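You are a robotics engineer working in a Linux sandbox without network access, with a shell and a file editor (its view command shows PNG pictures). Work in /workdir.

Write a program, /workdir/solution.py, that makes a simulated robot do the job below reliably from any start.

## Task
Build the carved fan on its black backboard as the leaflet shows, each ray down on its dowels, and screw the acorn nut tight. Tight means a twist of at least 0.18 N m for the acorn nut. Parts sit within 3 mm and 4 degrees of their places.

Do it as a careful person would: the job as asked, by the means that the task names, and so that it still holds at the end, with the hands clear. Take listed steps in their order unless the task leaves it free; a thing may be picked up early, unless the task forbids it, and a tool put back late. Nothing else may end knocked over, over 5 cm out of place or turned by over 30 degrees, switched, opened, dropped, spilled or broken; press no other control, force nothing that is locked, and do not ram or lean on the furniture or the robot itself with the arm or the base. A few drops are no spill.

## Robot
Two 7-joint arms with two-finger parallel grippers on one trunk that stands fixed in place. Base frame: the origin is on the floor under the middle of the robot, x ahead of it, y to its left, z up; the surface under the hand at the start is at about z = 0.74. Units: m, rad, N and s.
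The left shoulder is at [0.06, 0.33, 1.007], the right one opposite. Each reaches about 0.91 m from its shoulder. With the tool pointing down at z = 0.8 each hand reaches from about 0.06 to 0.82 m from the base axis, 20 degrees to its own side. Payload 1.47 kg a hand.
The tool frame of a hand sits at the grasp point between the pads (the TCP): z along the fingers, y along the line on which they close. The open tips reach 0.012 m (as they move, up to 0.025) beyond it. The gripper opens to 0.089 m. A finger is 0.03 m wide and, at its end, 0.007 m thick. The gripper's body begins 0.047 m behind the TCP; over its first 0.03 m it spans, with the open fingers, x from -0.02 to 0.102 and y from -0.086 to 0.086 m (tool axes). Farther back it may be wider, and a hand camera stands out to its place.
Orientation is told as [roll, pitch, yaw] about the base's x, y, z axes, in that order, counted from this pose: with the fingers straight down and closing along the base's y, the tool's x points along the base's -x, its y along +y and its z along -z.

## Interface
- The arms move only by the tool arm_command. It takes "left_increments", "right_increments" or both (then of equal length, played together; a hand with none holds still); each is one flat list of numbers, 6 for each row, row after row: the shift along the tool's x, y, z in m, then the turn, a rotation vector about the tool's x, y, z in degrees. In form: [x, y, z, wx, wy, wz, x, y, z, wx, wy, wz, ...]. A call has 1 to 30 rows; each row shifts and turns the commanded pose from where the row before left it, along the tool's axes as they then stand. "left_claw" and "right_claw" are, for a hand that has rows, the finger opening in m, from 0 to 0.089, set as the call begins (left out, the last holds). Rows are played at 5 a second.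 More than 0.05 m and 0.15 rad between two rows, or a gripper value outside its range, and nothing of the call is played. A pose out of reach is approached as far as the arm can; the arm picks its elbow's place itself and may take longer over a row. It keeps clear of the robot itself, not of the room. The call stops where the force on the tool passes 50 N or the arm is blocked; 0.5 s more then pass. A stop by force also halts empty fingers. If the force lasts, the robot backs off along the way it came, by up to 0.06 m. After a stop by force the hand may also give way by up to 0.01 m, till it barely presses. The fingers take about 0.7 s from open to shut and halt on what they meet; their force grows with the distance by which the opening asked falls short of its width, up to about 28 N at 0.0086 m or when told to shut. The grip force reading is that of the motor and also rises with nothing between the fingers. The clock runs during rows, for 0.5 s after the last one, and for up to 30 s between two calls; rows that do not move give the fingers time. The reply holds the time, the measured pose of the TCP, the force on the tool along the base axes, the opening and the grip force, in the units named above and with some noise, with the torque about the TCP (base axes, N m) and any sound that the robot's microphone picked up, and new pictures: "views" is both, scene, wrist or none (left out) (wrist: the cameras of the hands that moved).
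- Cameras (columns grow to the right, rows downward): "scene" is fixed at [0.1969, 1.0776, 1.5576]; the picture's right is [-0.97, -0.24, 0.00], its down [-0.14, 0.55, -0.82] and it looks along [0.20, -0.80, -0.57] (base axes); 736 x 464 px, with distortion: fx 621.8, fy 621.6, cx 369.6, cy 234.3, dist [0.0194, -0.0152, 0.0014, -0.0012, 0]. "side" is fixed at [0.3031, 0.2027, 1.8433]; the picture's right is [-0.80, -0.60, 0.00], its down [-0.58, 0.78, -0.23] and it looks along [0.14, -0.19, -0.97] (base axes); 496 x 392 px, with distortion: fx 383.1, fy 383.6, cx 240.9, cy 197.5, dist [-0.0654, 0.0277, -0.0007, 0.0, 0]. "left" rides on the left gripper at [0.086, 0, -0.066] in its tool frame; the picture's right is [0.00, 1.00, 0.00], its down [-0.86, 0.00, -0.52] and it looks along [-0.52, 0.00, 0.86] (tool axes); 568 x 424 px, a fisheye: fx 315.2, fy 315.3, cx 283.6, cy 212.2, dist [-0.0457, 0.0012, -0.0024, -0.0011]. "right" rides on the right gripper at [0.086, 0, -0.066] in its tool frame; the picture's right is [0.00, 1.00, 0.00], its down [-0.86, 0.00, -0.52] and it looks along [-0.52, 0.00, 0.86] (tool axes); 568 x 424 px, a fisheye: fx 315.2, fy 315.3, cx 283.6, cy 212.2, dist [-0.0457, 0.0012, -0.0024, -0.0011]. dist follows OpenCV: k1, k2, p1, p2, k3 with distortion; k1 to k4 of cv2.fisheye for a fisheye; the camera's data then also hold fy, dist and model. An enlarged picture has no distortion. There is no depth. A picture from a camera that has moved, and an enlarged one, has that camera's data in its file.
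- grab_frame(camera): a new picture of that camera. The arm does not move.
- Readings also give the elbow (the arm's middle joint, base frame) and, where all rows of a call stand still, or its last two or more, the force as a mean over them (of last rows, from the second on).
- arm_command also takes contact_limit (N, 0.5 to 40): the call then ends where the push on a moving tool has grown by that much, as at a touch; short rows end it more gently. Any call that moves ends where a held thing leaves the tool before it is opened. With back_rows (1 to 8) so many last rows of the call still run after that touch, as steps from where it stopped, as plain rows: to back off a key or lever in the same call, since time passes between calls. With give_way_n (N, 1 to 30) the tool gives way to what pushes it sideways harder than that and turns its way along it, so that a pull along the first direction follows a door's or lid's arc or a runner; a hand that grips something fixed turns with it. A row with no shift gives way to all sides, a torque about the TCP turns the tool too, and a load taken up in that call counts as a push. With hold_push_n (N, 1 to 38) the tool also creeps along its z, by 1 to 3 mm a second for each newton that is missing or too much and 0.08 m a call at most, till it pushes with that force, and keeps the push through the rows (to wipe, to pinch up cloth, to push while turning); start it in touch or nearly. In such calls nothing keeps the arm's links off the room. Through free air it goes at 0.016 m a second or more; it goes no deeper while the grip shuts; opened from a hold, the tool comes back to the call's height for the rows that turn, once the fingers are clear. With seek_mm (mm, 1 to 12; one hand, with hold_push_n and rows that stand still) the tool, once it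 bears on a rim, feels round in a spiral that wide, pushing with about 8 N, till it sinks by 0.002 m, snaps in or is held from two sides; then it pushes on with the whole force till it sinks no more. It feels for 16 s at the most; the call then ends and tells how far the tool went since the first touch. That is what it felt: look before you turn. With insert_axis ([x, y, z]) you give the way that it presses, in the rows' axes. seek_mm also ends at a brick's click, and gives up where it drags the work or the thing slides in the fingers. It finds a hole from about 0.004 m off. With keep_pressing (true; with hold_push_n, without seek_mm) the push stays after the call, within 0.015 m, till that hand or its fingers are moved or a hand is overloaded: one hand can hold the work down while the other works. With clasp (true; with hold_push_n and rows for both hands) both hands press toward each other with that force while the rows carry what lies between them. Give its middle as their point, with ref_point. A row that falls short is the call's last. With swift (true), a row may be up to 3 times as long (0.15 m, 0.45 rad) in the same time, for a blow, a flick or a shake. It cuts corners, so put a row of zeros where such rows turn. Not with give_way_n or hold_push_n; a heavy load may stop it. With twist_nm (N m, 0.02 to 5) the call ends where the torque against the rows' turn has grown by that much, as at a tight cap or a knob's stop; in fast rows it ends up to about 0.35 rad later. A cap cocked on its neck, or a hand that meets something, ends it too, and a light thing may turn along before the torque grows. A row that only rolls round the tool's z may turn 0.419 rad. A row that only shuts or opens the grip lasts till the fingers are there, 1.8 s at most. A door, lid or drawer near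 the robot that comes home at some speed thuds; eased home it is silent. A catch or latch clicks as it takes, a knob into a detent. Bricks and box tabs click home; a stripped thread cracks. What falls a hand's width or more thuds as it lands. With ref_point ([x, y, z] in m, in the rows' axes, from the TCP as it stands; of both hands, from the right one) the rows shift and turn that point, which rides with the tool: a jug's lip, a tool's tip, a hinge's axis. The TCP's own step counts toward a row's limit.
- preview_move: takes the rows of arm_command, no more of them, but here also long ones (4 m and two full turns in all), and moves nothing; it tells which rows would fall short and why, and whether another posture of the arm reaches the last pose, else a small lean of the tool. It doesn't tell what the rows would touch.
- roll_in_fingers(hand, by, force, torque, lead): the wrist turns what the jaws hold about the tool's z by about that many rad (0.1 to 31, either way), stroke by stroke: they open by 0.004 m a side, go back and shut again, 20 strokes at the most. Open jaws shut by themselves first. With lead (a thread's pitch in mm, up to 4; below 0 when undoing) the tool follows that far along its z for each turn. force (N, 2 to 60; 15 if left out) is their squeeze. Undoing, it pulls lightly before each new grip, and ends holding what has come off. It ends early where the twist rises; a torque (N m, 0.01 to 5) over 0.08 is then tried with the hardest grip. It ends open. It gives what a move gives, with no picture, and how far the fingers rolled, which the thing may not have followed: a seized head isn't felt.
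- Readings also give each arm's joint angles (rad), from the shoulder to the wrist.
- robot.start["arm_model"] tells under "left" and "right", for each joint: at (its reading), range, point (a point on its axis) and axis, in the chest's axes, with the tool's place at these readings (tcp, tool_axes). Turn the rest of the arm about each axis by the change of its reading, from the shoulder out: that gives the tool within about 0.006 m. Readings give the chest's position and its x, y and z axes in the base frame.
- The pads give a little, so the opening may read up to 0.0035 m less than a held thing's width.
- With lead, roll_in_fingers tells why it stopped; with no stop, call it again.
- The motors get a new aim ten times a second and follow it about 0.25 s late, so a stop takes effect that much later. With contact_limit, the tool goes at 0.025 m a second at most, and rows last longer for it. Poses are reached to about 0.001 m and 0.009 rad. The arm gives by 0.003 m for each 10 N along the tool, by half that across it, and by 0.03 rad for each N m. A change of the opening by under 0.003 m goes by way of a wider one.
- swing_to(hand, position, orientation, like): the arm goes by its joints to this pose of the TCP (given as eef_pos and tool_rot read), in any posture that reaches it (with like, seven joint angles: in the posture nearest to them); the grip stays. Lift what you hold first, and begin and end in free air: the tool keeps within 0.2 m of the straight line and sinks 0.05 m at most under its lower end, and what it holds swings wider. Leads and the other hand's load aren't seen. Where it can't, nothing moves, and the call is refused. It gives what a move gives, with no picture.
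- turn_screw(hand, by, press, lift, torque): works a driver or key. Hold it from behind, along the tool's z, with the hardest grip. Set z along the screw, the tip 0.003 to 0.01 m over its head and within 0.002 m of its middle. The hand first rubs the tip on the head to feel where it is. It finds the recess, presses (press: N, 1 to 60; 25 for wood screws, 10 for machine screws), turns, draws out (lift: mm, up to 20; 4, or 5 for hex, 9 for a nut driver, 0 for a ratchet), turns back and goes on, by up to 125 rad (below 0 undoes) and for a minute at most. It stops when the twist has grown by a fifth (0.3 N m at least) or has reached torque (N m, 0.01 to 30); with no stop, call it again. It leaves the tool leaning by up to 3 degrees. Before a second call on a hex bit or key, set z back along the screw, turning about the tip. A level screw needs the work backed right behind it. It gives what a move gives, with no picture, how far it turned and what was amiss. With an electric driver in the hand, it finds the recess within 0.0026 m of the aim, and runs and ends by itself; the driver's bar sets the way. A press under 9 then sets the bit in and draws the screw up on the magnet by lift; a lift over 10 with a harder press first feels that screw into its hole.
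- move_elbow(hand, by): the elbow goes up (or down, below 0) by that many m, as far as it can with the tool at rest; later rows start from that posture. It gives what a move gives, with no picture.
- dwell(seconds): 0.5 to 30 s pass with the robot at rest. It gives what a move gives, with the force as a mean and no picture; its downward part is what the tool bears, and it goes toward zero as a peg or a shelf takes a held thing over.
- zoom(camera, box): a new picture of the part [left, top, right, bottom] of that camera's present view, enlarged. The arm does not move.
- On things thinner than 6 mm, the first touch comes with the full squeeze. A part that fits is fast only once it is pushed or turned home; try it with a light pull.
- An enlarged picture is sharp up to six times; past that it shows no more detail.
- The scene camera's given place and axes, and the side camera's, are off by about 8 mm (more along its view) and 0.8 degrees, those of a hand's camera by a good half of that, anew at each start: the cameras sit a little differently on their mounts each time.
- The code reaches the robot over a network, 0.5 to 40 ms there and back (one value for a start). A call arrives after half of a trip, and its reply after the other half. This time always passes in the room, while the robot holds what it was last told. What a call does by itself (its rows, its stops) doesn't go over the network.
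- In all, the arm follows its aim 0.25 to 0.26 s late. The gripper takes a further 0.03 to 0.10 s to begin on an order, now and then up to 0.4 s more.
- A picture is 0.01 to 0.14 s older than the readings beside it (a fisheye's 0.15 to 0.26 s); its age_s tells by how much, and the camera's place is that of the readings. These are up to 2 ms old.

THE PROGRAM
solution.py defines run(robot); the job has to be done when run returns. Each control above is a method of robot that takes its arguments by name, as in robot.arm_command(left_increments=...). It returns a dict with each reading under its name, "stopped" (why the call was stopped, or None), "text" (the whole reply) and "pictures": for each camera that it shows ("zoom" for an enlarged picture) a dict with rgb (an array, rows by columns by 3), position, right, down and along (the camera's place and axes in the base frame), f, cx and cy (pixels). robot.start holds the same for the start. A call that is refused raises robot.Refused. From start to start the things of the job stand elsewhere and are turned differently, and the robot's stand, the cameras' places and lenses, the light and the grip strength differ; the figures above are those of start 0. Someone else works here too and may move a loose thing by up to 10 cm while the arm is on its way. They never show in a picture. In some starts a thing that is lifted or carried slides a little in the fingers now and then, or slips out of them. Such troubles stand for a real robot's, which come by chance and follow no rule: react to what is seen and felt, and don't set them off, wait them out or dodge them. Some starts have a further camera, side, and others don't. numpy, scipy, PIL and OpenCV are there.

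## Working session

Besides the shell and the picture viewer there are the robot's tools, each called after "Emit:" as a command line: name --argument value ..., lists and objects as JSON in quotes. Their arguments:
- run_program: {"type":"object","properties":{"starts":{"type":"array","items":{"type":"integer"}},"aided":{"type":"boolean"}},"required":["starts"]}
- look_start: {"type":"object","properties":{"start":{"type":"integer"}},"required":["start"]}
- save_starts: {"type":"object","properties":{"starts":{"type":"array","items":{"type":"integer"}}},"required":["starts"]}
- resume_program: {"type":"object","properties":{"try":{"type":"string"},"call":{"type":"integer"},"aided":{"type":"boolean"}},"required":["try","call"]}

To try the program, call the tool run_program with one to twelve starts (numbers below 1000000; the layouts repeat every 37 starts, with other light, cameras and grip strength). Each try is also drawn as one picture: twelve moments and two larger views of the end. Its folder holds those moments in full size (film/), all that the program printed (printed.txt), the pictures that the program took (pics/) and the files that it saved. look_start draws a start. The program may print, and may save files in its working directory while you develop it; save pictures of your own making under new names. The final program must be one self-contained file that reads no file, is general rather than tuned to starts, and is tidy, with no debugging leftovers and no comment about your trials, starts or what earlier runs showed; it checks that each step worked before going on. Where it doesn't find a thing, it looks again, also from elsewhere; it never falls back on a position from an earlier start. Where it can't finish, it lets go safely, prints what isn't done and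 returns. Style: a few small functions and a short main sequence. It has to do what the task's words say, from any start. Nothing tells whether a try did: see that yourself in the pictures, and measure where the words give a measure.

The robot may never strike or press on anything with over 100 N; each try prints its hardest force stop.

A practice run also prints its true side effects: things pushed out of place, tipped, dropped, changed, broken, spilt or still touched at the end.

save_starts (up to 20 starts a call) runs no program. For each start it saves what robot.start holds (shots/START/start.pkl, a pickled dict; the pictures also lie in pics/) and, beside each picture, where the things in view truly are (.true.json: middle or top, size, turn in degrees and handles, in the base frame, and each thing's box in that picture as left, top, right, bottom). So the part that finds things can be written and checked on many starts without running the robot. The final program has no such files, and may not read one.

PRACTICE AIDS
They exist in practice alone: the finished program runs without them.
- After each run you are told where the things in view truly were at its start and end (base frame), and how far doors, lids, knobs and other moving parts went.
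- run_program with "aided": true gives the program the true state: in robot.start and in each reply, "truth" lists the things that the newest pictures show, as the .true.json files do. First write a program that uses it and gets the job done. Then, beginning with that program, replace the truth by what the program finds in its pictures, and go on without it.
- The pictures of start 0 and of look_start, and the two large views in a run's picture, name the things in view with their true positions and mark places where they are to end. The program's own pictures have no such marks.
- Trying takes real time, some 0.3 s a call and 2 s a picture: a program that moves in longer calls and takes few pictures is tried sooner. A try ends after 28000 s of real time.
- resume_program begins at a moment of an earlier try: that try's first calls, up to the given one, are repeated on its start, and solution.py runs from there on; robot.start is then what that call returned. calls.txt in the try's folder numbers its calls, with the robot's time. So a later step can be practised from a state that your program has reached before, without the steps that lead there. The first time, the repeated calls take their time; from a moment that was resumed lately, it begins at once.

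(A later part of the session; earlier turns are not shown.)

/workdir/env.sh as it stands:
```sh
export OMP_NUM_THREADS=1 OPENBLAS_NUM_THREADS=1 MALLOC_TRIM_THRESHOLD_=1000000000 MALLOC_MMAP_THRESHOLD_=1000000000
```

```bash
cd /workdir && cat src/d_bench.py src/e_plan.py
```

```text
# ---------------------------------------------------------------- finding things

MAP_CORNER, MAP_SIZE, MAP_PIXEL = np.array([-0.1, -1.1]), (600, 1100), 2 * MM


def relief(bodies, corner, size, pixel, floor):
    """A map of the heights of some bodies."""
    heights = np.full(size[::-1], floor, np.float32)
    for body in sorted(bodies, key=lambda body: body[:, 2].max()):
        plan = np.round((body[:, :2] - corner) / pixel).astype(np.int32)
        cv2.fillConvexPoly(heights, cv2.convexHull(plan), max(floor, body[:, 2].max()))
    return heights


def covered(bodies):
    """The map of the table that shows where some bodies lie."""
    return relief(bodies, MAP_CORNER, MAP_SIZE, MAP_PIXEL, 0) > 0


def room(free):
    """How far each place on that map lies inside a free area."""
    return cv2.distanceTransform(np.uint8(free), cv2.DIST_L2, 3) * MAP_PIXEL


class Bench:
    """What is known of the work: the board, its places and the parts that still lie about."""

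    def __init__(self, robot):
        self.arms = [Arm(robot, side) for side in ("left", "right")]
        self.steps = leaflet()
        self.slots = [slot for step in self.steps for slot in step]
        self.ready = []              # the arms whose cameras are calibrated
        self.board, self.parts = None, []
        self.plain = np.zeros(MAP_SIZE[::-1], np.uint8)      # where the pictures show nothing but known parts
        self.seen_on_table = []
        self.letdowns = []           # bodies of parts that were expected in vain
        self.last_seen = None        # the place of the part in work

    @property
    def middle(self):
        return apply(self.board, BOARD_CENTRE)

    @property
    def boss(self):
        return apply(self.board, BOSS)

    def board_bodies(self):
        bodies = [BOARD_PLATE, BOSS]
        for slot in self.slots:
            bodies += [apply(slot.pose, slot.kind.solid)] if slot.filled else slot.pegs()
        return [apply(self.board, body) for body in bodies]

    def bodies(self, but):
        return self.board_bodies() + [part.body for part in self.parts if part is not but]

    def work_area(self):
        """The map of the table between the board and all parts that were seen."""
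        return covered([np.vstack(self.seen_on_table)])

    def touches_board(self, part):
        return overlap(part.body, apply(self.board, BOARD_PLATE), 0)

    def use(self, arm):
        for other in self.arms:
            if other is not arm:
                other.park()

    def nearest_arm(self, point):
        return min(self.ready or self.arms, key=lambda arm: norm(arm.shoulder - point))

    def watch(self, arm, point, distance, swivel=np.pi, slant=0.0, across=np.eye(3)[:2]):
        """Bring an arm's camera to bear on a point. Tells whether it can."""
        pose = arm.viewpoint(point, distance, swivel, slant, across)
        if pose is not None:
            self.use(arm)
            arm.rise()
            arm.unwind()
            arm.travel(pose, opening=None if arm.load else OPEN)
        return pose is not None

    def overviews(self, points, swivel=np.pi):
        """Wide pictures of some points of the table, one after the other."""
        for point in points:
            arm = self.nearest_arm(point)
            if self.watch(arm, point, 0.3, swivel):
                yield point, arm.look()

    def locate_board(self):
        """Find the board roughly: in the first pictures, else from elsewhere."""
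        points = [apply(turn(z=angle * DEG), [0.62, 0, TABLE]) for angle in (0, 30, -30, 60, -60)]
        first = [View(arm.lens, arm) for arm in self.arms]
        for views in itertools.chain([first], ([view] for _, view in self.overviews(points))):
            score, pose = find_board(views)
            if score > 0.45:
                self.board = pose
                return
        raise Trouble("the backboard was not found")

    def calibrate(self, arm):
        """Learn from pictures of the board how the camera really sits on the hand."""
        views = []
        for swivel, slant, aside in ((110, 25, 0), (180, 5, 0.09), (180, 40, 0), (180, 5, -0.09), (250, 25, 0)):
            point = self.middle + apply(turn(z=heading(self.middle - arm.shoulder)), [0, aside, 0])
            if self.watch(arm, point, 0.21, swivel * DEG, slant * DEG):
                views.append(arm.zoom(apply(self.board, BOARD_PLATE)))
        if len(views) < 3:
            return False
        rough = self.board

        def placed(change):
            return nudged(rough, np.r_[change[6:9], 0, 0, change[9]], BOARD_CENTRE)

        def to_camera(change, view):
            return inverse(view.tool @ nudged(arm.stated_mount, change, np.zeros(3))) @ placed(change)

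        fit = fit_edges(board_edges(self.slots), views, to_camera, [0.005] * 3 + [0.008] * 3 + [0.02, 0.02, 0.003, 0.1],
                        (30, 20, 12, 8, 5, 3, 3, 2, 1, 0.6))
        log("calibrated", arm.side, len(views), fit.change * 1000, fit.outline, fit.count)  #D
        if fit.good:
            arm.mount, self.board = nudged(arm.stated_mount, fit.change, np.zeros(3)), placed(fit.change)
        return fit.good

    def fit_board(self, view, hidden_by, guess=None, wide=False):
        """The board's pose from one picture. If the fit is good, its place on the table is kept."""
        spread, spans = (4, 4, 1, 0.2, 0.2, 2), (6, 4, 3, 2, 1, 0.6)
        if wide:
            spread, spans = (20, 20, 1, 0.2, 0.2, 6), (20, 12, 8, 5, 3, 3, 2, 1, 0.6)
        fit = fit_pose(board_edges(self.slots), [view], self.board if guess is None else guess, BOARD_CENTRE,
                       spread, spans, hidden_by)
        self.last_fit = fit  #D
        if fit.good and (fit.count > 150 or not wide):
            self.board = shift(*fit.pose[:2, 3], self.board[2, 3]) @ turn(z=heading(fit.pose[:2, 0]))
        return fit

    def follow_board(self, arm):
        """Find the board anew from farther off, in case that it has moved."""
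        for swivel, aside in ((180, 0), (140, 0.1), (220, -0.1)):
            if self.watch(arm, self.middle + [0, aside, 0], 0.28, swivel * DEG):
                view = arm.zoom(ring(0.22, *self.middle[[2, 0, 1]]))
                for guess in (self.board, find_board([view])[1]):
                    fit = self.fit_board(view, arm.load_bodies(), guess, wide=True)
                    log("  follow board %.2f %d" % (fit.outline, fit.count), fit.change * ([1000] * 3 + [1 / DEG] * 3))  #D
                    if fit.good:
                        return
        raise Trouble("the backboard was lost from sight")

    def credible(self, part):
        """Whether a part that a picture suggests was seen well enough, and could be where it seems to be."""
        doubt = 0.07 * sum(overlap(part.body, body) for body in self.letdowns)
        solids = [BOARD_PLATE, BOSS] + [apply(slot.pose, slot.kind.solid) for slot in self.slots if slot.filled]
        x, y, z = apply(inverse(self.board), part.place)
        beneath = relief(solids, np.array([x, y]) - 4 * MM, (9, 9), MM, -BOARD_THICKNESS).min()
        seated = any(slot.filled and norm([x, y, z] - apply(slot.pose, slot.kind.centre)) < 0.015 for slot in self.slots)
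        return part.merit > 1.4 + doubt and z > beneath - 3 * MM and not seated

    def note(self, view, middle, heights=(0.006,), on_edge=()):
        """Bring the board's place and the list of loose parts up to date from a picture round a point."""
        watched = [part for part in self.parts if norm(part.place[:2] - middle[:2]) < 0.02]
        if norm(middle - self.middle) < 0.2:
            self.fit_board(view, [part.body for part in self.parts], wide=True)
            fit = self.last_fit  #D
            log("  note board %.2f %d" % (fit.outline, fit.count), fit.change * ([1000] * 3 + [1 / DEG] * 3))  #D
        kinds = [*on_edge, *(slot.kind for slot in self.slots if not slot.filled)]
        found = find_parts(view, middle, kinds, heights, watched, self.credible)
        self.parts = distinct(found + [part for part in self.parts if part not in watched])
        self.seen_on_table += [part.body for part in found if part.merit > 1.8]
        rgb, seen = view.plan(MAP_CORNER, MAP_SIZE, MAP_PIXEL, TABLE)
        colours = cv2.GaussianBlur(np.log(rgb + 20), None, 1.0)
        around = cv2.circle(np.zeros_like(self.plain), np.int32((middle[:2] - MAP_CORNER) / MAP_PIXEL), 120, 1, -1)
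        seen = cv2.erode(seen & around, np.ones((7, 7))) > 0
        bare = cv2.morphologyEx(colours, cv2.MORPH_GRADIENT, np.ones((3, 3))).max(2) < 0.13
        self.plain[seen] = (bare | (room(~covered([part.body for part in self.parts])) < 0.018))[seen]

    def vacant(self, kind):
        return [slot for slot in self.slots if slot.kind is kind and not slot.filled]

    def loose(self, kind):
        """The parts of a kind that lie about, the best seen first and no more than are needed."""
        parts = sorted((part for part in self.parts if part.kind.upright is kind), key=lambda part: -part.merit)
        return parts[:len(self.vacant(kind))]

    def lacks(self, kind):
        return len(self.loose(kind)) < len(self.vacant(kind))

    def lookouts(self, depths, sides):
        frame = shift(*self.middle[:2], TABLE) @ turn(z=heading(self.middle))
        return [apply(frame, [depth, side, 0]) for side in sides for depth in depths]

    def survey(self):
        """Find the board, calibrate each camera on it and look over the table on that arm's side."""
        self.locate_board()
        for arm in sorted(self.arms, key=lambda arm: norm(arm.shoulder - self.middle)):
            if norm(arm.shoulder - self.middle) < 0.9 and self.calibrate(arm):
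                self.ready.append(arm)
        if not self.ready:
            raise Trouble("the backboard could not be made out closely")
        self.seen_on_table.append(apply(self.board, BOARD_PLATE))
        self.last_seen = self.middle
        side = self.ready[-1].outward
        points = self.lookouts((0.1, -0.1), [side * 0.45, side * 0.22])
        points += self.lookouts([-0.12], [0]) + self.lookouts((-0.1, 0.1), [-side * 0.22, -side * 0.45])
        for point, view in self.overviews(points):
            self.note(view, point)

    def search(self, kind, attempt):
        """Look till all parts of a kind are known: where the work last was, then farther off and from other sides."""
        near = np.r_[self.last_seen[:2], TABLE]
        points = [near] + self.lookouts((-0.22, -0.05, 0.13), np.arange(-3, 4) * 0.21)
        points.sort(key=lambda point: norm(point - near))
        for swivel in np.roll((120, 180, 240), -attempt):
            for point, view in self.overviews(points, swivel * DEG):
                heights = (0.006, 0.028, 0.048) if norm(point - self.middle) < 0.3 else (0.006,)
                self.note(view, point, heights, UPSET.get(kind, [])[:1])
                log("  search", kind.name, point, [(str(p.place * 1000), "%.2f" % p.merit) for p in self.parts if p.kind.upright is kind])  #D
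                if not self.lacks(kind):
                    return
        raise Trouble(f"a {kind.name} was not found")


# ---------------------------------------------------------------- choosing how to take a part

RELEASE = 6 * MM                 # by which the fingers open to let go
REGRIP_COST = 2.5
SPARE_COST = 2.0                 # of a grip that is only good for lifting a part out of a tight place
HAND = [[0.115, 0, -0.047], [0, 0.07, -0.047], [0, -0.07, -0.047]]       # its outermost points in the tool's frame
WRIST = [[0.06, 0, -0.17], [0.12, 0, -0.27], [-0.06, 0, -0.27]]


@dataclass
class Move:
    cost: float
    arm: Arm
    pick: np.ndarray             # the tool's pose as the fingers shut
    opening: float               # of the fingers on the way there
    held: np.ndarray             # the part's pose in the tool's frame after that
    drop: np.ndarray = None      # the tool's pose for putting it down, where it needs a new grip


def grips(kind):
    """Ways to hold a part: their costs, the places gripped, and the tool's poses seen from there."""
    nut, options = kind is NUT, []
    tips = 5 * MM if nut else max(2 * MM, kind.height - 12 * MM)
    pitches = range(-15, 36, 5) if kind in PLATES else range(-20, 51, 10)
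    spare = [x for x in np.arange(94 * MM, kind.solid[:, 0].max() - 3 * MM, 8 * MM) if abs(x - kind.grips).min() > 5 * MM]
    for x, flip, pitch in itertools.product([*kind.grips, *spare], (0, 180)[:2 - nut], pitches):
        place = shift(x, 0, kind.height / 2) @ turn(z=(flip + 90 * (kind is HUB)) * DEG)
        corner = np.sign(pitch) * 15 * MM
        tool = (shift(corner * (abs(pitch) / 45 - 1), 0, tips - kind.height / 2) @ turn(x=np.pi)
                @ turn(y=pitch * DEG) @ shift(corner, 0, -tip_depth(kind.width)))
        cost = abs(x - kind.grips[0]) / 0.06 + abs(pitch) / 50 + (pitch < 0) * 0.2 + flip / 600 * (kind is not HUB)
        options.append((cost + SPARE_COST * (x in spare), place, tool))
    return [np.array(column) for column in zip(*options)]


def liberties(kind, hemmed_in):
    """Ways to come at a part askew, for the fingers to put right: cost, turn, opening and lost depth.
    A nut that is put down a little tipped rights itself; one that stays on its side is only brought nearer."""
    if kind is NUT:
        return [(abs(tip) / 15, turn(z=spin * DEG) @ turn(y=tip * DEG), kind.width + 0.014, 0)
                for spin in range(0, 360, 15) for tip in (0, 25, -25, 90, -90)]
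    options = []
    for play, roll, yaw in itertools.product((6, 3), (0, 6, -6, 12, -12), (0, 15, -15, 30, -30)):
        opening = kind.width / np.cos(yaw * DEG) + (30 * np.tan(abs(yaw) * DEG) + 2 * play) * MM
        cost = (6 - play) / 6 + abs(roll) / 12 + abs(yaw) / (2 if hemmed_in else 15)
        if opening < OPEN:
            options.append((cost, turn(z=yaw * DEG) @ turn(x=roll * DEG), opening, kind.width / 2 * abs(roll) * DEG))
    return options


def effort(bench, arm, hand=HAND):
    """A function that gives the cost of reaching down to tool poses. Whatever is not seen to be bare
    outside the area of the work is taken to rise steeply, and the hand is kept off it."""
    clutter = cv2.morphologyEx(cv2.morphologyEx(1 - bench.plain, cv2.MORPH_CLOSE, disc(19)), cv2.MORPH_OPEN, disc(13))
    inside = room(clutter & ~bench.work_area())
    things = cv2.dilate(relief(bench.bodies(None), MAP_CORNER, MAP_SIZE, MAP_PIXEL, TABLE), disc(21))
    heights = np.maximum(TABLE + 0.06 * (inside > 0) + 1.7 * inside, things)

    def cost(poses):
        points = np.insert(hand, 3, 1, axis=1) @ poses.swapaxes(-1, -2)
        cell = np.clip((points[..., :2] - MAP_CORNER) / MAP_PIXEL, 0, np.subtract(MAP_SIZE, 1)).astype(int)
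        depth = (heights[cell[..., 1], cell[..., 0]] - points[..., 2]).max(-1)
        return arm.column_strain(poses) + np.clip(depth / 0.015, 0, 5)
    return cost


def intrusion(bodies, floor, middle, margin=1):
    """A function that tells how deep the hand reaches into some bodies at each of some tool poses."""
    corner = middle[:2] - 0.25
    heights = cv2.dilate(relief(bodies, corner, (500, 500), MM, floor), np.ones((2 * margin + 1, 2 * margin + 1)))

    def depth(poses, opening):
        fingers = [(x, side * (opening / 2 + out), tip_depth(opening) - back) for x, side, out, back in
                   itertools.product(np.linspace(-0.015, 0.015, 7), (1, -1), (0, 0.0035, 0.007), (0, 0.008, 0.016, 0.024))]
        hand = np.array(fingers + list(itertools.product((-0.025, 0.06, 0.105), (-0.03, 0, 0.03), [-0.042])))
        points = hand @ poses[:, :3, :3].transpose(0, 2, 1) + poses[:, None, :3, 3]
        return (sample(heights, (points[..., :2] - corner) / MM, floor) - points[..., 2]).max(1)
    return depth


def pick_options(bench, part, arm):
    """For each grip, the best way for an arm to take a part as it lies."""
    costs, places, tools = grips(part.kind)
    depth = intrusion(bench.bodies(part), max(TABLE, part.body[:, 2].min()), part.place)
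    moves, reaching = [Move(np.inf, arm, None, 0, None) for _ in costs], effort(bench, arm)
    for extra, skew, opening, lost in liberties(part.kind, bench.touches_board(part)):
        picks = part.pose @ places @ skew @ tools
        gripped = picks @ inverse(places @ tools)
        closing = np.arange(opening, part.kind.width + MM, -9 * MM).tolist() + [part.kind.width + 3 * MM]
        rise = np.maximum(np.max([depth(picks, width) for width in closing], axis=0) + 0.5 * MM, 0)
        picks[:, 2, 3] += rise
        total = costs + extra + rise / 0.003 + 2 * (1 + picks[:, 2, 2]) + reaching(picks)
        for index, cost in enumerate(np.where(rise + lost < 8.5 * MM, total, np.inf)):
            if cost < moves[index].cost:
                moves[index] = Move(cost, arm, picks[index], opening, inverse(picks[index]) @ gripped[index])
    return moves


def fouling(bench, seats, width, margin=1):
    """How deep the fingers reach into what is on the board, shut and letting go, at each of some tool poses."""
    depth = intrusion(bench.board_bodies(), TABLE, bench.middle, margin)
    return np.maximum(depth(seats, width), depth(seats, width + RELEASE))


def seat_costs(bench, slot, kind, arm):
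    """For each grip, what it costs an arm to set a part into its place or, if it is upset, to tip it over."""
    costs, places, tools = grips(kind)
    goal = bench.board @ slot.pose
    if kind is not slot.kind:
        return np.where((kind.rest @ places @ tools)[:, 2, 2] < -np.cos(MOST_LEAN), 0, np.inf)
    if slot.kind is NUT:
        upright = tools[:, 2, 2] < -0.999
        return np.where(upright, arm.strain(arm.posed(goal[:3, 3], (0, 0), np.pi)), np.inf)
    seats = goal @ places @ tools
    blocked, narrow = (fouling(bench, seats, slot.kind.width, margin) > 0 for margin in (1, 5))
    return np.where(blocked | (costs > SPARE_COST), np.inf, arm.column_strain(seats) + 0.4 * narrow)


def seating(board, slot, arm):
    """The tool's pose that has the held part in its place; with the nut, it stands upright and free to roll."""
    place = board @ slot.pose
    if slot.kind is not NUT:
        return place @ inverse(arm.load.pose)
    upright = arm.posed(place[:3, 3], (0, 0), np.pi)
    return shift(*(place - upright @ arm.load.pose)[:3, 3]) @ upright


def suits(bench, arm, seat):
    """Whether the part can go down to its place as it now sits in the fingers."""
    log("   fouling %.1f strain %.2f" % (1000 * fouling(bench, seat[None], arm.opening)[0], arm.strain(seat)))  #D
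    return fouling(bench, seat[None], arm.opening)[0] < 2 * MM


def free_spots(bench, part):
    """The best poses for laying a part on the table, with costs for a want of room and for a long reach."""
    wanted = 0.022 if part.kind in PLATES else 0.06 if part.kind is NUT else 0.035
    space = room(~covered(bench.bodies(part)))
    crowding = 3 * np.clip(1 - space / wanted, 0, 1) + 2 * np.clip(1 - 2 * room(bench.plain) / wanted, 0, 1)
    crowding[(space < 0.012) | ~bench.work_area()] = 99
    places = np.argwhere(crowding[::8, ::8].T < 99) * 8 * MAP_PIXEL + MAP_CORNER
    distance = np.min([norm(places - arm.shoulder[:2]) for arm in bench.ready], axis=0)
    probes, spots, costs = rim_probes(part.kind.upright)[0], [], []
    for angle in range(0, 360, 30):
        pose = shift(z=TABLE) @ turn(z=angle * DEG) @ shift(*-part.kind.centre[:2])
        cost = sample(crowding, (places[:, None] + apply(pose, probes)[:, :2] - MAP_CORNER) / MAP_PIXEL).max(1)
        cost += 20 * np.maximum(distance - 0.66, 0) + norm(places - bench.middle[:2])
        for index in np.argsort(cost)[:min(40, (cost < 99).sum())]:
            spots.append(shift(*places[index]) @ pose)
            costs.append(cost[index])
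    return np.reshape(spots, (-1, 4, 4)), np.array(costs)


def resting_pose(bench, arm):
    """The tool's pose that sets the held part down on a free spot near by; None if there is none."""
    spots, costs = free_spots(bench, arm.load)
    drops = spots @ arm.load.kind.rest @ inverse(arm.load.pose)
    costs = costs + effort(bench, arm, HAND + WRIST)(drops) + norm(drops[:, :3, 3] - arm.pose[:3, 3])
    return drops[costs.argmin()] if np.isfinite(costs).any() else None


def ways_out(bench, part, arm):
    """Short shifts along the table, those first that bring a part most into the open and within reach."""
    bodies = [body for body in bench.bodies(part) if body[:, 2].max() > part.body[:, 2].min() + 3 * MM]
    space = np.minimum(room(~covered(bodies)), 0.015) * (0.5 + 0.5 * bench.work_area())
    ways = apply(turn(z=heading(part.pose[:2, 0])), ring(0.035, 0, corners=8))
    clear = [sample(np.float32(space), ((part.body + share * ways[:, None])[..., :2] - MAP_CORNER) / MAP_PIXEL).mean(1)
             for share in (0.3, 0.6, 1)]
    return ways[np.argsort(np.maximum(norm((part.place + ways - arm.shoulder)[:, :2]), 0.7) - np.sum(clear, 0))]


def plan_move(bench, part, slot, arms):
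    """How one of some arms takes a part: for its place or, where no grip suits both ends, for a free spot."""
    seats = {arm: seat_costs(bench, slot, part.kind, arm) for arm in bench.ready}
    picks = {arm: pick_options(bench, part, arm) for arm in arms}
    moves = [replace(move, cost=move.cost + seat) for arm in arms for move, seat in zip(picks[arm], seats[arm])
             if part.kind is not NUT or np.isfinite(move.cost) and move.pick[2, 2] < -0.999 and part.pose[2, 2] > 0.99]
    if min((move.cost for move in moves), default=np.inf) > REGRIP_COST:
        costs, places, tools = grips(part.kind)
        spots, crowding = free_spots(bench, part)
        drops = spots[:, None] @ places @ tools
        strains = {arm: effort(bench, arm)(drops) for arm in bench.ready}
        onward = np.min([(strains[arm] + costs + seats[arm]).min(1) for arm in bench.ready], axis=0)
        onward += REGRIP_COST + crowding
        for arm in arms if len(spots) else []:
            for move, drop, total in zip(picks[arm], drops.swapaxes(0, 1), strains[arm].T + onward):
                moves.append(replace(move, cost=move.cost + total.min(), drop=drop[total.argmin()]))
    best = min(moves, key=lambda move: move.cost, default=None)
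    return best if best and np.isfinite(best.cost) else None
```

```bash
cd /workdir && cat src/f_act.py; cat dbg.py; cat off.py
```

```text
# ---------------------------------------------------------------- taking and placing

def choose(bench, slot):
    """The part for a place and the move that takes it: one that has fallen onto the board,
    else the one that suits this place and its twin best."""
    parts = list(filter(bench.touches_board, bench.loose(slot.kind))) or bench.loose(slot.kind)
    slots = bench.vacant(slot.kind)[:len(parts)]
    moves = [[plan_move(bench, part, place, bench.ready) for part in parts] for place in slots]
    best = linear_sum_assignment([[move.cost if move else 99 for move in row] for row in moves])[1][0]
    return parts[best], moves[0][best]


def examine(bench, slot, attempt):
    """Look closely at the part for a place, from its side and from where it would be taken.
    Returns the arm that looked and the part, which is None if it wasn't there."""
    known, move = choose(bench, slot)
    arm = move.arm if move else bench.nearest_arm(known.place)
    log("take", slot.kind.name, slot.angle, arm.side, known.place * 1000, *(("cost %.1f" % move.cost, "STAGE" * (move.drop is not None)) if move else ["NO MOVE STAGE"]), "UPSET" * (known.kind is not slot.kind))  #D
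    slant = ((42, 50) if known.kind.width < 0.02 else (8, 22))[attempt % 2] * DEG
    bench.watch(arm, known.place, 0.21, arm.stance(move.pick)[1] if move else np.pi, slant, known.pose[:3, 1:2].T)
    views = [arm.zoom(ring(0.1, *known.place[[2, 0, 1]]))]
    bench.note(views[0], known.place, [known.place[2] - known.kind.centre[2] - TABLE])
    part = next((part for part in bench.parts if part.kind.upright is slot.kind and overlap(part.body, known.body)), None)
    move = part and plan_move(bench, part, slot, [arm])
    if move and not arm.travel(lifted(move.pick, 0.05), opening=move.opening + 0.02):
        views.append(arm.zoom(part.body))
    fit = part and best_fit(part, views, 24)
    there = fit and fit.merit > 1.3
    if there or not attempt:
        bench.last_seen = known.place
    if not there:
        log("  not there", fit and fit.merit)  #D
        bench.letdowns.append(known.body)
        return arm, None
    log("  fit %.2f %.2f" % (fit.outline, fit.holes), apply(fit.pose, part.kind.centre) * 1000, "tilt %.0f" % (np.arccos(fit.pose[2, 2]) / DEG), "views", len(views))  #D
    part.pose = fit.pose
    if slot.kind in RAYS:
        part.kind, part.pose = as_it_lies(slot.kind, part.pose @ part.kind.frame, views)
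    elif part.kind is NUT and part.pose[2, 2] > np.cos(13 * DEG):
        part.pose = shift(*part.place - NUT.centre)
    return arm, part


def take(bench, slot, attempt):
    """Grip the part for a place. Returns the move that was made, or None."""
    arm, part = examine(bench, slot, attempt)
    move = part and plan_move(bench, part, slot, [arm])
    if move and reach_down(arm, move):
        arm.squeeze(0)
        arm.load = Part(part.kind, inverse(arm.pose) @ lifted(arm.pose @ move.held, (move.pick - arm.pose)[2, 3]))
        log("  grip %.1f" % (arm.opening * 1000), "pitch %.0f" % (np.arcsin(inverse(move.held)[2, 0]) / DEG), "flip" * int(move.held[0, 0] < -0.1), "cost %.1f open %.0f" % (move.cost, move.opening * 1000), "STAGE" * (move.drop is not None), "UPSET" * (part.kind is not slot.kind))  #D
        if arm.holding:
            bench.parts.remove(part)
            return move
        let_go(arm, move.opening)
    if part and attempt:
        drag(bench, arm, part, attempt)
    return None


def drag(bench, arm, part, attempt):
    """Draw a part that the fingers can't get round into the open, with their shut tips on its back."""
    costs, places, tools = grips(part.kind)
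    spins = np.array([turn(z=angle * DEG) for angle in (0, 45, -45, 90, -90)])[:, None]
    presses = lifted(part.pose @ places @ spins @ tools, part.kind.height)
    costs = costs + 1 - spins[..., 0, 0] + effort(bench, arm)(presses)
    press, way = presses.reshape(-1, 4, 4)[costs.argmin()], ways_out(bench, part, arm)[attempt // 2 % 3]
    arm.rise()
    if costs.min() < np.inf and not arm.travel(lifted(press, 0.03), opening=0):
        if arm.glide([lifted(press, -0.022)], 0.003, contact_limit=3):
            arm.glide([shift(*way) @ arm.pose], 0.005, hold_push_n=3)
            log("  DRAG", way * 1000, (arm.pose - press)[:3, 3] * 1000, arm.read("wrist_force"))  #D
        arm.glide([lifted(arm.pose, 0.03)], 0.01)


def reach_down(arm, move):
    """Lower the open fingers round a part, gently. Tells whether they got deep enough."""
    if gap(arm.aim, lifted(move.pick, 0.05)) > 0.025 and arm.travel(lifted(move.pick, 0.05)):
        return False
    arm.glide([lifted(move.pick, 0.025)], 0.015, opening=move.opening)
    unloaded = np.array(arm.read("wrist_torque"))
    touched = arm.glide([lifted(move.pick, 0.012), move.pick], 0.004, contact_limit=5)
    log("  down", (arm.pose[:3, 3] - move.pick[:3, 3]) * 1000, "touched" * bool(touched))  #D
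    if touched and 4.5 * MM < (arm.pose - move.pick)[2, 3] < 9.5 * MM:
        step_off(arm, move, unloaded)
        touched = arm.glide([move.pick], 0.002, contact_limit=5)
        log("  down again", (arm.pose[:3, 3] - move.pick[:3, 3]) * 1000, "touched" * bool(touched))  #D
    deep = (arm.pose - move.pick)[2, 3] < 5.5 * MM
    if touched:
        arm.play([lifted(arm.aim, MM)])
    return deep


def step_off(arm, move, unloaded):
    """One finger stands on an edge beside the part: feel which, and shove the part away from the edge with it."""
    height = (arm.pose - move.pick)[2, 3]
    arm.play([lifted(arm.aim, -2 * MM)] * 3)
    across = arm.aim[:3, 1] * [1, 1, 0]
    side = np.sign((arm.read("wrist_torque") - unloaded) @ np.cross(across, [0, 0, 1]))
    log("  step off", across * side, (arm.read("wrist_torque") - unloaded) @ np.cross(across, [0, 0, 1]), arm.read("wrist_force"))  #D
    move.pick = shift(*-0.014 * side * across) @ move.pick
    arm.play(line(lifted(arm.aim, MM), lifted(move.pick, height - MM), 0.002), contact_limit=8)


def let_go(arm, opening):
    arm.squeeze(min(opening, OPEN))
    arm.load = None


def put_down(bench, move):
    """Lay the held part on the table, to be taken anew; if it has slipped out, note where."""
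    arm = move.arm
    for drop in (move.drop, resting_pose(bench, arm), move.pick):
        if drop is not None and arm.holding and not arm.travel(lifted(drop, max(drop[2, 3] - TABLE, 0.03))):
            arm.glide([lifted(drop, -0.01)], 0.003, contact_limit=3)
            if arm.pose[2, 3] < drop[2, 3] + 0.018:
                break
    bench.last_seen = apply(arm.pose, arm.load.place)
    log("  put down" if arm.holding else "  LOST", bench.last_seen * 1000, arm.opening)  #D
    let_go(arm, arm.load.kind.width + (0.016 if arm.holding else 0))
    arm.glide([arm.pose @ shift(z=-0.03)], 0.01)


def sight(bench, arm, slot):
    """Measure the held part and the board in one picture. Returns the tool's pose for seating it, or None."""
    kind, held = slot.kind, arm.load.pose
    view = arm.zoom(np.vstack([*arm.load_bodies(), apply(bench.board @ slot.pose, kind.solid), bench.boss]))
    spread = (3, 1.5, 1.5, 1, 2, 0.1) if kind is NUT else (5, 1.5, 3, 1.5, 6, 4)
    fits = [fit_pose(part_edges(kind, held), [view], arm.pose, np.array([0, 0, 0.018]), spread, spans)
            for spans in ((4, 2.5, 1.5, 1, 0.6), (12, 8, 5, 4, 2.5, 1.5, 1, 0.6))]
    part = max(fits, key=lambda fit: fit.merit)
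    log("  sight part %.2f %.2f" % (part.outline, part.holes), part.change * ([1000] * 3 + [1 / DEG] * 3))  #D
    if not part.good:
        return None
    arm.load.pose = inverse(arm.pose) @ part.pose @ held
    board = bench.fit_board(view, arm.load_bodies())
    log("        board %.2f %d" % (board.outline, board.count), board.change * ([1000] * 3 + [1 / DEG] * 3))  #D
    if not board.good:
        bench.follow_board(arm)
        return None
    return seating(board.pose, slot, arm)


def line_up(arm, slot, goal):
    """Bring the holes just over their dowels' tips. Tells whether the way there was free."""
    tips = STUD_TOP if slot.kind in (HUB, NUT) else max(body[:, 2].max() for body in slot.pegs())
    over = lifted(goal, tips - slot.kind.level + 3 * MM)
    holes = apply(arm.load.pose, slot.kind.marks)
    if arm.glide([lifted(goal, arm.pose[2, 3] - goal[2, 3]), over], 0.005, contact_limit=4):
        return False
    for _ in range(3):
        log("   aim %.2f" % (1000 * norm((apply(arm.pose, holes) - apply(over, holes))[:, :2]).max()))  #D
        if norm((apply(arm.pose, holes) - apply(over, holes))[:, :2]).max() > 0.9 * MM:
            arm.glide([over], 0.001)
        else:
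            break
    return True


def lower(arm, goal):
    """Move straight down till the part bears. Tells whether it is in its seat, or the nut on its stud."""
    for limit in (5, 10):
        depth = arm.pose[2, 3] - goal[2, 3] + 3 * MM
        arm.play(line(arm.aim, lifted(arm.aim, -depth), 0.002), contact_limit=limit)
        height = arm.pose[2, 3] - goal[2, 3]
        log("  lowered", (arm.pose[:3, 3] - goal[:3, 3]) * 1000, rotation_vector(arm.pose @ inverse(goal)) / DEG, arm.reading[f"{arm.side}_wrist_force"], arm.reading[f"{arm.side}_wrist_torque"])  #D
        if arm.load.kind is NUT:
            return height < 10 * MM
        if not 1.5 * MM < height < 7 * MM:
            break
    return height < 3.5 * MM


def seat(bench, arm, slot):
    """Set the held part onto its dowels, feeling about if they don't take it. Tells whether it went down."""
    beside, above = slot.offset(bench.board, arm.pose @ arm.load.pose)
    if beside < 4 * MM and above < (10 if slot.kind is NUT else 3) * MM:
        return True
    height = STUD_TOP - slot.kind.level + (0.022 if slot.kind is NUT else 0.01)
    for x, y in ((0, 0), (0, 0), (0, 0), (1.3, 0), (-1.3, 0), (0, 1.3), (0, -1.3)):
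        hover = lifted(seating(bench.board, slot, arm), height)
        if gap(arm.aim, hover) < 0.06:
            arm.glide([lifted(arm.pose, max(hover[2, 3] - arm.pose[2, 3], 0)), hover], 0.006)
        else:
            arm.travel(hover)
        goal = sight(bench, arm, slot) if arm.holding else None
        if not arm.holding or goal is not None and not suits(bench, arm, goal):
            return False
        if goal is not None and line_up(arm, slot, goal @ shift(x * MM, y * MM)) and lower(arm, goal):
            return arm.holding
    return False


def measure(bench, arm, slot):
    """Look at a part that was let go in its place. Returns its pose and how far above its seat it is, or None."""
    body = apply(bench.board @ slot.pose, slot.kind.solid)
    view = arm.zoom(np.vstack([body, bench.boss]))
    board = bench.fit_board(view, [body])
    spread = (0.5, 0.5, 4, 1, 1, 0.1) if slot.kind is NUT else (2, 2, 4, 3, 3, 2)
    fit = fit_part(Part(slot.kind, board.pose @ slot.pose), [view], spread, (4, 2.5, 1.5, 1, 0.6))
    beside, above = slot.offset(board.pose, fit.pose)
    log("  inspect %.2f %.2f board %.2f %d" % (fit.outline, fit.holes, board.outline, board.count), np.array([beside, above]) * 1000, board.change * ([1000] * 3 + [1 / DEG] * 3))  #D
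    bench.last_seen = body.mean(0)
    return above if fit.outline > 0.5 and beside < 3 * MM else np.inf


def draw_back(arm):
    arm.glide([lifted(arm.pose, 0.045)], 0.012)
    arm.glide([shift(*-0.04 * arm.aim[:2, 0]) @ raised(arm.aim)], 0.02, opening=OPEN)


def release(bench, arm, slot):
    """Let go of a seated part and draw back. Tells whether it lies down in its place."""
    let_go(arm, arm.opening + RELEASE)
    draw_back(arm)
    return measure(bench, arm, slot) < 3 * MM


def screw(bench, arm, slot):
    """Turn the nut down its stud, looking between the turns. Tells whether it ended tight on the hub."""
    grip_height, arm.load = arm.load.pose[2, 3], None
    for by, twist in ((6, 0.27), (15, 0.27), (12, 0.27), (6, 0.27), (4, 0.26), (4, 0.24), (6, 0.22), (12, 0.21)):
        tight = arm.roll(by, twist)
        above = measure(bench, arm, slot)
        log("   tool", (arm.pose - bench.board @ slot.pose)[:3, 3] * 1000, grip_height * 1000, np.array(arm.stance(arm.pose)[0]) / DEG, "board", bench.board[:3, 3] * 1000, heading(bench.board[:2, 0]) / DEG)  #D
        if above == np.inf or tight and above < 2.5 * MM:
            draw_back(arm)
            return above < np.inf
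        point = apply(bench.board @ slot.pose, [0, 0, above + grip_height])
        arm.glide([arm.posed(point, (0, 0), arm.stance(arm.pose)[1])], 0.001)
    raise Trouble("the acorn nut did not come tight")


def fill(bench, slot):
    """Fetch a part and set it into its place, as often as it takes."""
    for attempt in range(20):
        if attempt or bench.lacks(slot.kind):
            bench.search(slot.kind, attempt)
        move = take(bench, slot, attempt)
        try:
            if move and move.drop is None and move.arm.load.kind is slot.kind and seat(bench, move.arm, slot):
                slot.filled = (screw if slot.kind is NUT else release)(bench, move.arm, slot)
        finally:
            if move and move.arm.load:
                put_down(bench, move)
        if slot.filled:
            return
    raise Trouble(f"the {slot.kind.name} could not be set in its place")


def run(robot):
    bench = Bench(robot)
    BENCH.append(bench)  #D
    try:
        bench.survey()
        log("survey: missing", [kind.name for kind in PLATES + [NUT] if bench.lacks(kind)], len(bench.parts))  #D
        for slot in bench.slots:
            fill(bench, slot)
    except (Trouble, robot.Refused) as trouble:
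        print(f"Not done: {trouble}.")
    bench.use(None)


# ---- development wrapper
import pickle as _pickle, time as _time, traceback as _tb
np.set_printoptions(precision=1,suppress=True,linewidth=220)
BENCH=[]; _LOG=[]
def _kn(k): return k.name+('' if k.upright is k else ('/edge','/edge2','/down')[UPSET[k.upright].index(k)])
def log(*a):
    _LOG.append('#%d '%(len(REC.calls)-1+REC.base)+' '.join('%.3f'%x if isinstance(x,float) else str(x) for x in a))
class _Rec:
    def __init__(s, robot):
        s._r=robot; s.start=RESUME[0] if 'RESUME' in globals() else robot.start; s.base=s.start.get('_base',0); s.Refused=robot.Refused; s.calls=[('start',{},s._slim(s.start))]; s.states={}
    def _slim(s,r):
        d=dict(r)
        if d.get('pictures'):
            d['pictures']={c:dict(p,rgb=cv2.imencode('.png',p['rgb'])[1]) if c not in('scene','side') else {k:v for k,v in p.items() if k!='rgb'} for c,p in d['pictures'].items()}
        return d
    def __getattr__(s,n):
        def f(**k):
            if BENCH and BENCH[0].board is not None:
                b=BENCH[0]; s.states[len(s.calls)]=dict(board=b.board.copy(),filled=[x.filled for x in b.slots],parts=[(_kn(p.kind),p.pose.copy(),p.merit) for p in b.parts],mounts=[a.mount for a in b.arms],stated=[a.stated_mount for a in b.arms],ready=[a.side for a in b.ready],loads=[a.load and (_kn(a.load.kind),a.load.pose.copy()) for a in b.arms])
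            try: r=getattr(s._r,n)(**k)
            except s.Refused as e:
                s.calls.append((n,k,{'refused':str(e)})); log('REFUSED',n,e); raise
            s.calls.append((n,k,s._slim(r)))
            if n not in('zoom','grab_frame','arm_command'): log(' *',n,k if n!='swing_to' else k['hand'],r.get('stopped'),{a:b for a,b in r.items() if not a.startswith(('left','right','chest','text','pictures','truth','stopped'))})
            elif r.get('stopped') and 'by as much as was asked' not in r['stopped']: log(' * STOP',r['stopped'])
            for a in r:
                if 'sound' in a or 'heard' in a or 'micro' in a: log(' * SOUND',a,r[a])
            return r
        return f
_run=run
def run(robot):
    global REC
    REC=_Rec(robot); t0=_time.time(); c0=_time.process_time()
    try: _run(REC)
    except Exception: print(_tb.format_exc()[-900:]); log(_tb.format_exc())
    finally:
        _pickle.dump(REC.calls,open('calls.pkl','wb')); _pickle.dump(REC.states,open('states.pkl','wb'))
        if BENCH: _pickle.dump(([a.mount for a in BENCH[0].arms],BENCH[0].board,BENCH[0].plain,BENCH[0].seen_on_table),open('cal.pkl','wb'))
        open('log.txt','w').write('\n'.join(_LOG)+'\n'); print('real %.0f cpu %.0f'%(_time.time()-t0,_time.process_time()-c0))
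import pickle,json,time,glob,sys
exec(''.join(open(f).read() for f in sorted(glob.glob('/workdir/src/*.py'))))
def log(*a): print(*a)
BENCH=[]
np.set_printoptions(precision=2,suppress=True,linewidth=200)
class R:
    class Refused(Exception): pass
def robot_of(s):
    r=R(); r.start=pickle.load(open(f'/workdir/shots/{s}/start.pkl','rb')); return r
def draw(view,edges,pose,span=0.001,scale=2,hidden_by=(),im=None):
    if im is None:
        im=np.clip(view.rgb*1.0,0,255); im=(im/255)**0.7*255; im[view.blind>0]=im[view.blind>0]*.7+[60,0,0]
        im=cv2.resize(im.astype(np.uint8),None,fx=scale,fy=scale,interpolation=cv2.INTER_CUBIC)
    tc=inverse(view.pose)@pose
    rows,goal,pixel,found=match_edges(edges,view,tc,span,hidden_by)
    if len(rows):
        px=view.pixels(apply(tc,rows[:,:3]))
        for p,g,f in zip(px,goal,found):
            q=lambda a:tuple(np.round((a+.5)*scale-.5).astype(int))
            if f: cv2.circle(im,q(g),0,(255,255,0),-1)
            cv2.circle(im,q(p),1,(0,255,0) if f else (255,0,0),-1)
    return im
def save(im,n='a'): cv2.imwrite(f'/workdir/v/{n}.png',np.ascontiguousarray(im[:,:,::-1]))
def grid(ims,c):
    h=max(i.shape[0] for i in ims); w=max(i.shape[1] for i in ims)
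    ims=[np.pad(i,((0,h-i.shape[0]),(0,w-i.shape[1]),(0,0))) for i in ims]
    while len(ims)%c: ims.append(ims[0]*0)
    return np.vstack([np.hstack(ims[i:i+c]) for i in range(0,len(ims),c)])
def truth(s):
    T={}
    for c in ['scene','left','right','side']:
        try: d=json.load(open(f'/workdir/shots/{s%37}/pics/000_{c}.true.json'))
        except: continue
        for t in d['things']: T[(t['name'],tuple(t['centre']))]=t
    return list(T.values())
def unslim(r):
    if r.get('pictures'):
        r=dict(r,pictures={c:dict(p,rgb=cv2.imdecode(p['rgb'],1)) if 'rgb' in p else p for c,p in r['pictures'].items()})
    return r
def load(run):
    """calls, arms, and a function giving the View of call i"""
    C=pickle.load(open(f'/workdir/runs/{run}/calls.pkl','rb'))
    r=R(); r.start=unslim(C[0][2]); arms={h:Arm(r,h) for h in('left','right')}
    try:
        m,board=pickle.load(open(f'/workdir/runs/{run}/cal.pkl','rb'))[:2]; arms['left'].mount,arms['right'].mount=m
    except Exception: board=None
    def view(i):
        n,k,rep=C[i]; a=arms[k['camera']]
        a.reading=next(C[j][2] for j in range(i,-1,-1) if 'left_width' in C[j][2])
        return View(list(unslim(rep)['pictures'].values())[0],a)
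    return C,arms,view,board
def bench_at(run,call=None):
    """the Bench as it was before a call"""
    C,arms,view,_=load(run); S=pickle.load(open(f'/workdir/runs/{run}/states.pkl','rb')); cal=pickle.load(open(f'/workdir/runs/{run}/cal.pkl','rb'))
    call=max(k for k in S if call is None or k<=call); st=S[call]
    b=Bench(arms['left'].robot); b.arms=list(arms.values()); b.board=st['board']; K={k.name:k for k in PLATES+[NUT]}; K.update({k.name+n:u for k in RAYS for n,u in zip(('/edge','/edge2','/down'),UPSET[k])})
    for s,f in zip(b.slots,st['filled']): s.filled=f
    b.parts=[Part(K[n],p,m) for n,p,m in st['parts']]; b.ready=[arms[s] for s in st['ready']]; b.plain,b.seen_on_table=cal[2:]
    for a,l in zip(b.arms,st['loads']):
        a.load=l and Part(K[l[0]],l[1]); a.reading=next(C[j][2] for j in range(call-1,-1,-1) if 'left_width' in C[j][2]); a.aim=a.pose
    return b,C,view
```

```bash
cd /workdir && . env.sh && head -30 runs/022_start14/log.txt; cat shw.py; ls runs/022_start14 runs/022_start3; python shw.py 022_start14:12 022_start14:14 022_start14:16 022_start14:18 022_start14:20 022_start14:22; sed -n 1,26p runs/022_start14/calls.txt | cut -c1-150
```

```text
#11 calibrated left 5 [ 5.1  1.7  0.5  3.7  2.8 -8.4  9.7  7.5 -1.  -0.1] 0.889 2624
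#22 calibrated right 5 [-1.7  0.1 -1.6  3.3 -1.8  3.3  0.8  0.9 -0.7 -4.5] 0.408 1205
#24  * swing_to left None {'t': 51.3}
#34   note board 0.10 56 [18.  13.5 -0.1 -0.  -0.   5.1]
#40 take shortest walnut ray 78 left [736.1 274.7 752.5] cost 0.3  
#42   note board 0.13 25 [-4.4 13.9 -0.5 -0.   0.  -0. ]
#44   fit 0.95 0.92 [733.  276.9 754.9] tilt 1 views 2
#44   face [9.6 8.5] [14.5 19.3]
#46   down [-0.6  0.5  0.1] 
#47   grip 28.2 pitch 5  cost 0.3 open 40  
#48 DROP shortest walnut ray 0.607 [ 52.5 128.3  79.6]
#50   LOST [670.7 207.9 838.5] 0.000
#54   note board 0.08 54 [19.7  2.   0.1 -0.1  0.   1.2]
#54   search shortest walnut ray [0.7 0.2 0.7] [('[751.4 333.6 750.1]', '1.71'), ('[667.3 221.8 766.5]', '1.71')]
#54 take shortest walnut ray 78 left [667.3 221.8 766.5] NO MOVE STAGE 
#56   note board 0.07 15 [21.   8.4 -0.  -0.  -0.   0.9]
#58   fit 0.94 0.90 [666.7 221.5 765.7] tilt 3 views 2
#58   face [8.8 8. ] [12.  14.4]
#60   down [ 0.6  0.7 11.1] touched
#65   DRAG [20.  28.7  0. ] [19.7 29.5 -7.6] [-0.2, -0.4, -0.2]
#69   note board 0.07 29 [-1.6 -1.3  0.2  0.  -0.  -8.2]
#69   search shortest walnut ray [0.7 0.2 0.7] [('[672.6 252.3 753.5]', '1.80'), ('[751.4 333.6 750.1]', '1.71')]
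#69 take shortest walnut ray 78 left [672.6 252.3 753.5] cost 0.4  
#71   note board 0.08 19 [ 5.2 17.7  0.2  0.   0.   3.8]
#73   fit 0.95 0.96 [671.9 251.6 754.9] tilt 1 views 2
#73   face [8.5 8.5] [ 8. 16.]
#75   down [-0.1  0.   9.9] touched
#80   DRAG [-35.   -0.6   0. ] [-34.9  -1.5  -1.8] [1.6, -1.6, 3.8]
#84   note board 0.09 28 [20.8  7.6  0.1  0.   0.   2. ]
#84   search shortest walnut ray [0.7 0.3 0.7] [('[651.5 253.  756. ]', '1.72'), ('[751.4 333.6 750.1]', '1.71')]
"""python shw.py run:call ... : first zoom at/after call, with the known loose parts drawn"""
exec(open('off.py').read())
ims=[]
for a in sys.argv[1:]:
    run,call=a.split(':'); call=int(call); C=pickle.load(open(f'runs/{run}/calls.pkl','rb'))
    i=next(i for i in range(call,len(C)) if C[i][0]=='zoom' or i==call and C[i][0]=='grab_frame')
    b,C,view=bench_at(run,i+1); v=view(i); im=draw(v,part_edges(NUT),shift(z=-5),scale=1) if 0 else None
    im=((np.clip(v.rgb,0,255)/255)**.7*255).astype(np.uint8)
    for p in b.parts:
        px=v.pixels(apply(inverse(v.pose),p.body))
        if abs(px).max()<3000: cv2.polylines(im,[cv2.convexHull(px.round().astype(np.int32))],True,(0,255,0))
    if im.shape[1]>600: im=im[:,(im.shape[1]-568)//2:][:568,:568].copy()
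    cv2.putText(im,f'{run} {i}',(5,15),0,.5,(255,0,0)); ims.append(im)
save(grid(ims,min(3,len(ims))))
runs/022_start14:
cal.pkl
calls.pkl
calls.txt
film
film.png
log.txt
pics
printed.txt
solution.py
states.pkl

runs/022_start3:
cal.pkl
calls.pkl
calls.txt
film
film.png
log.txt
pics
printed.txt
solution.py
states.pkl
1 7.4 s arm_command
2 10.7 s arm_command
3 11.2 s zoom
4 14.2 s arm_command
5 14.6 s zoom
6 17.1 s arm_command
7 17.6 s zoom
8 19.8 s arm_command
9 20.3 s zoom
10 23.3 s arm_command
11 23.8 s zoom
12 27.8 s arm_command
13 31.5 s arm_command
14 31.9 s zoom
15 35.0 s arm_command
16 35.4 s zoom
17 37.9 s arm_command
18 38.3 s zoom
19 40.6 s arm_command
20 41.0 s zoom
21 44.1 s arm_command
22 44.5 s zoom
23 49.1 s arm_command
24 51.3 s swing_to
25 54.2 s arm_command
26 54.7 s grab_frame
```

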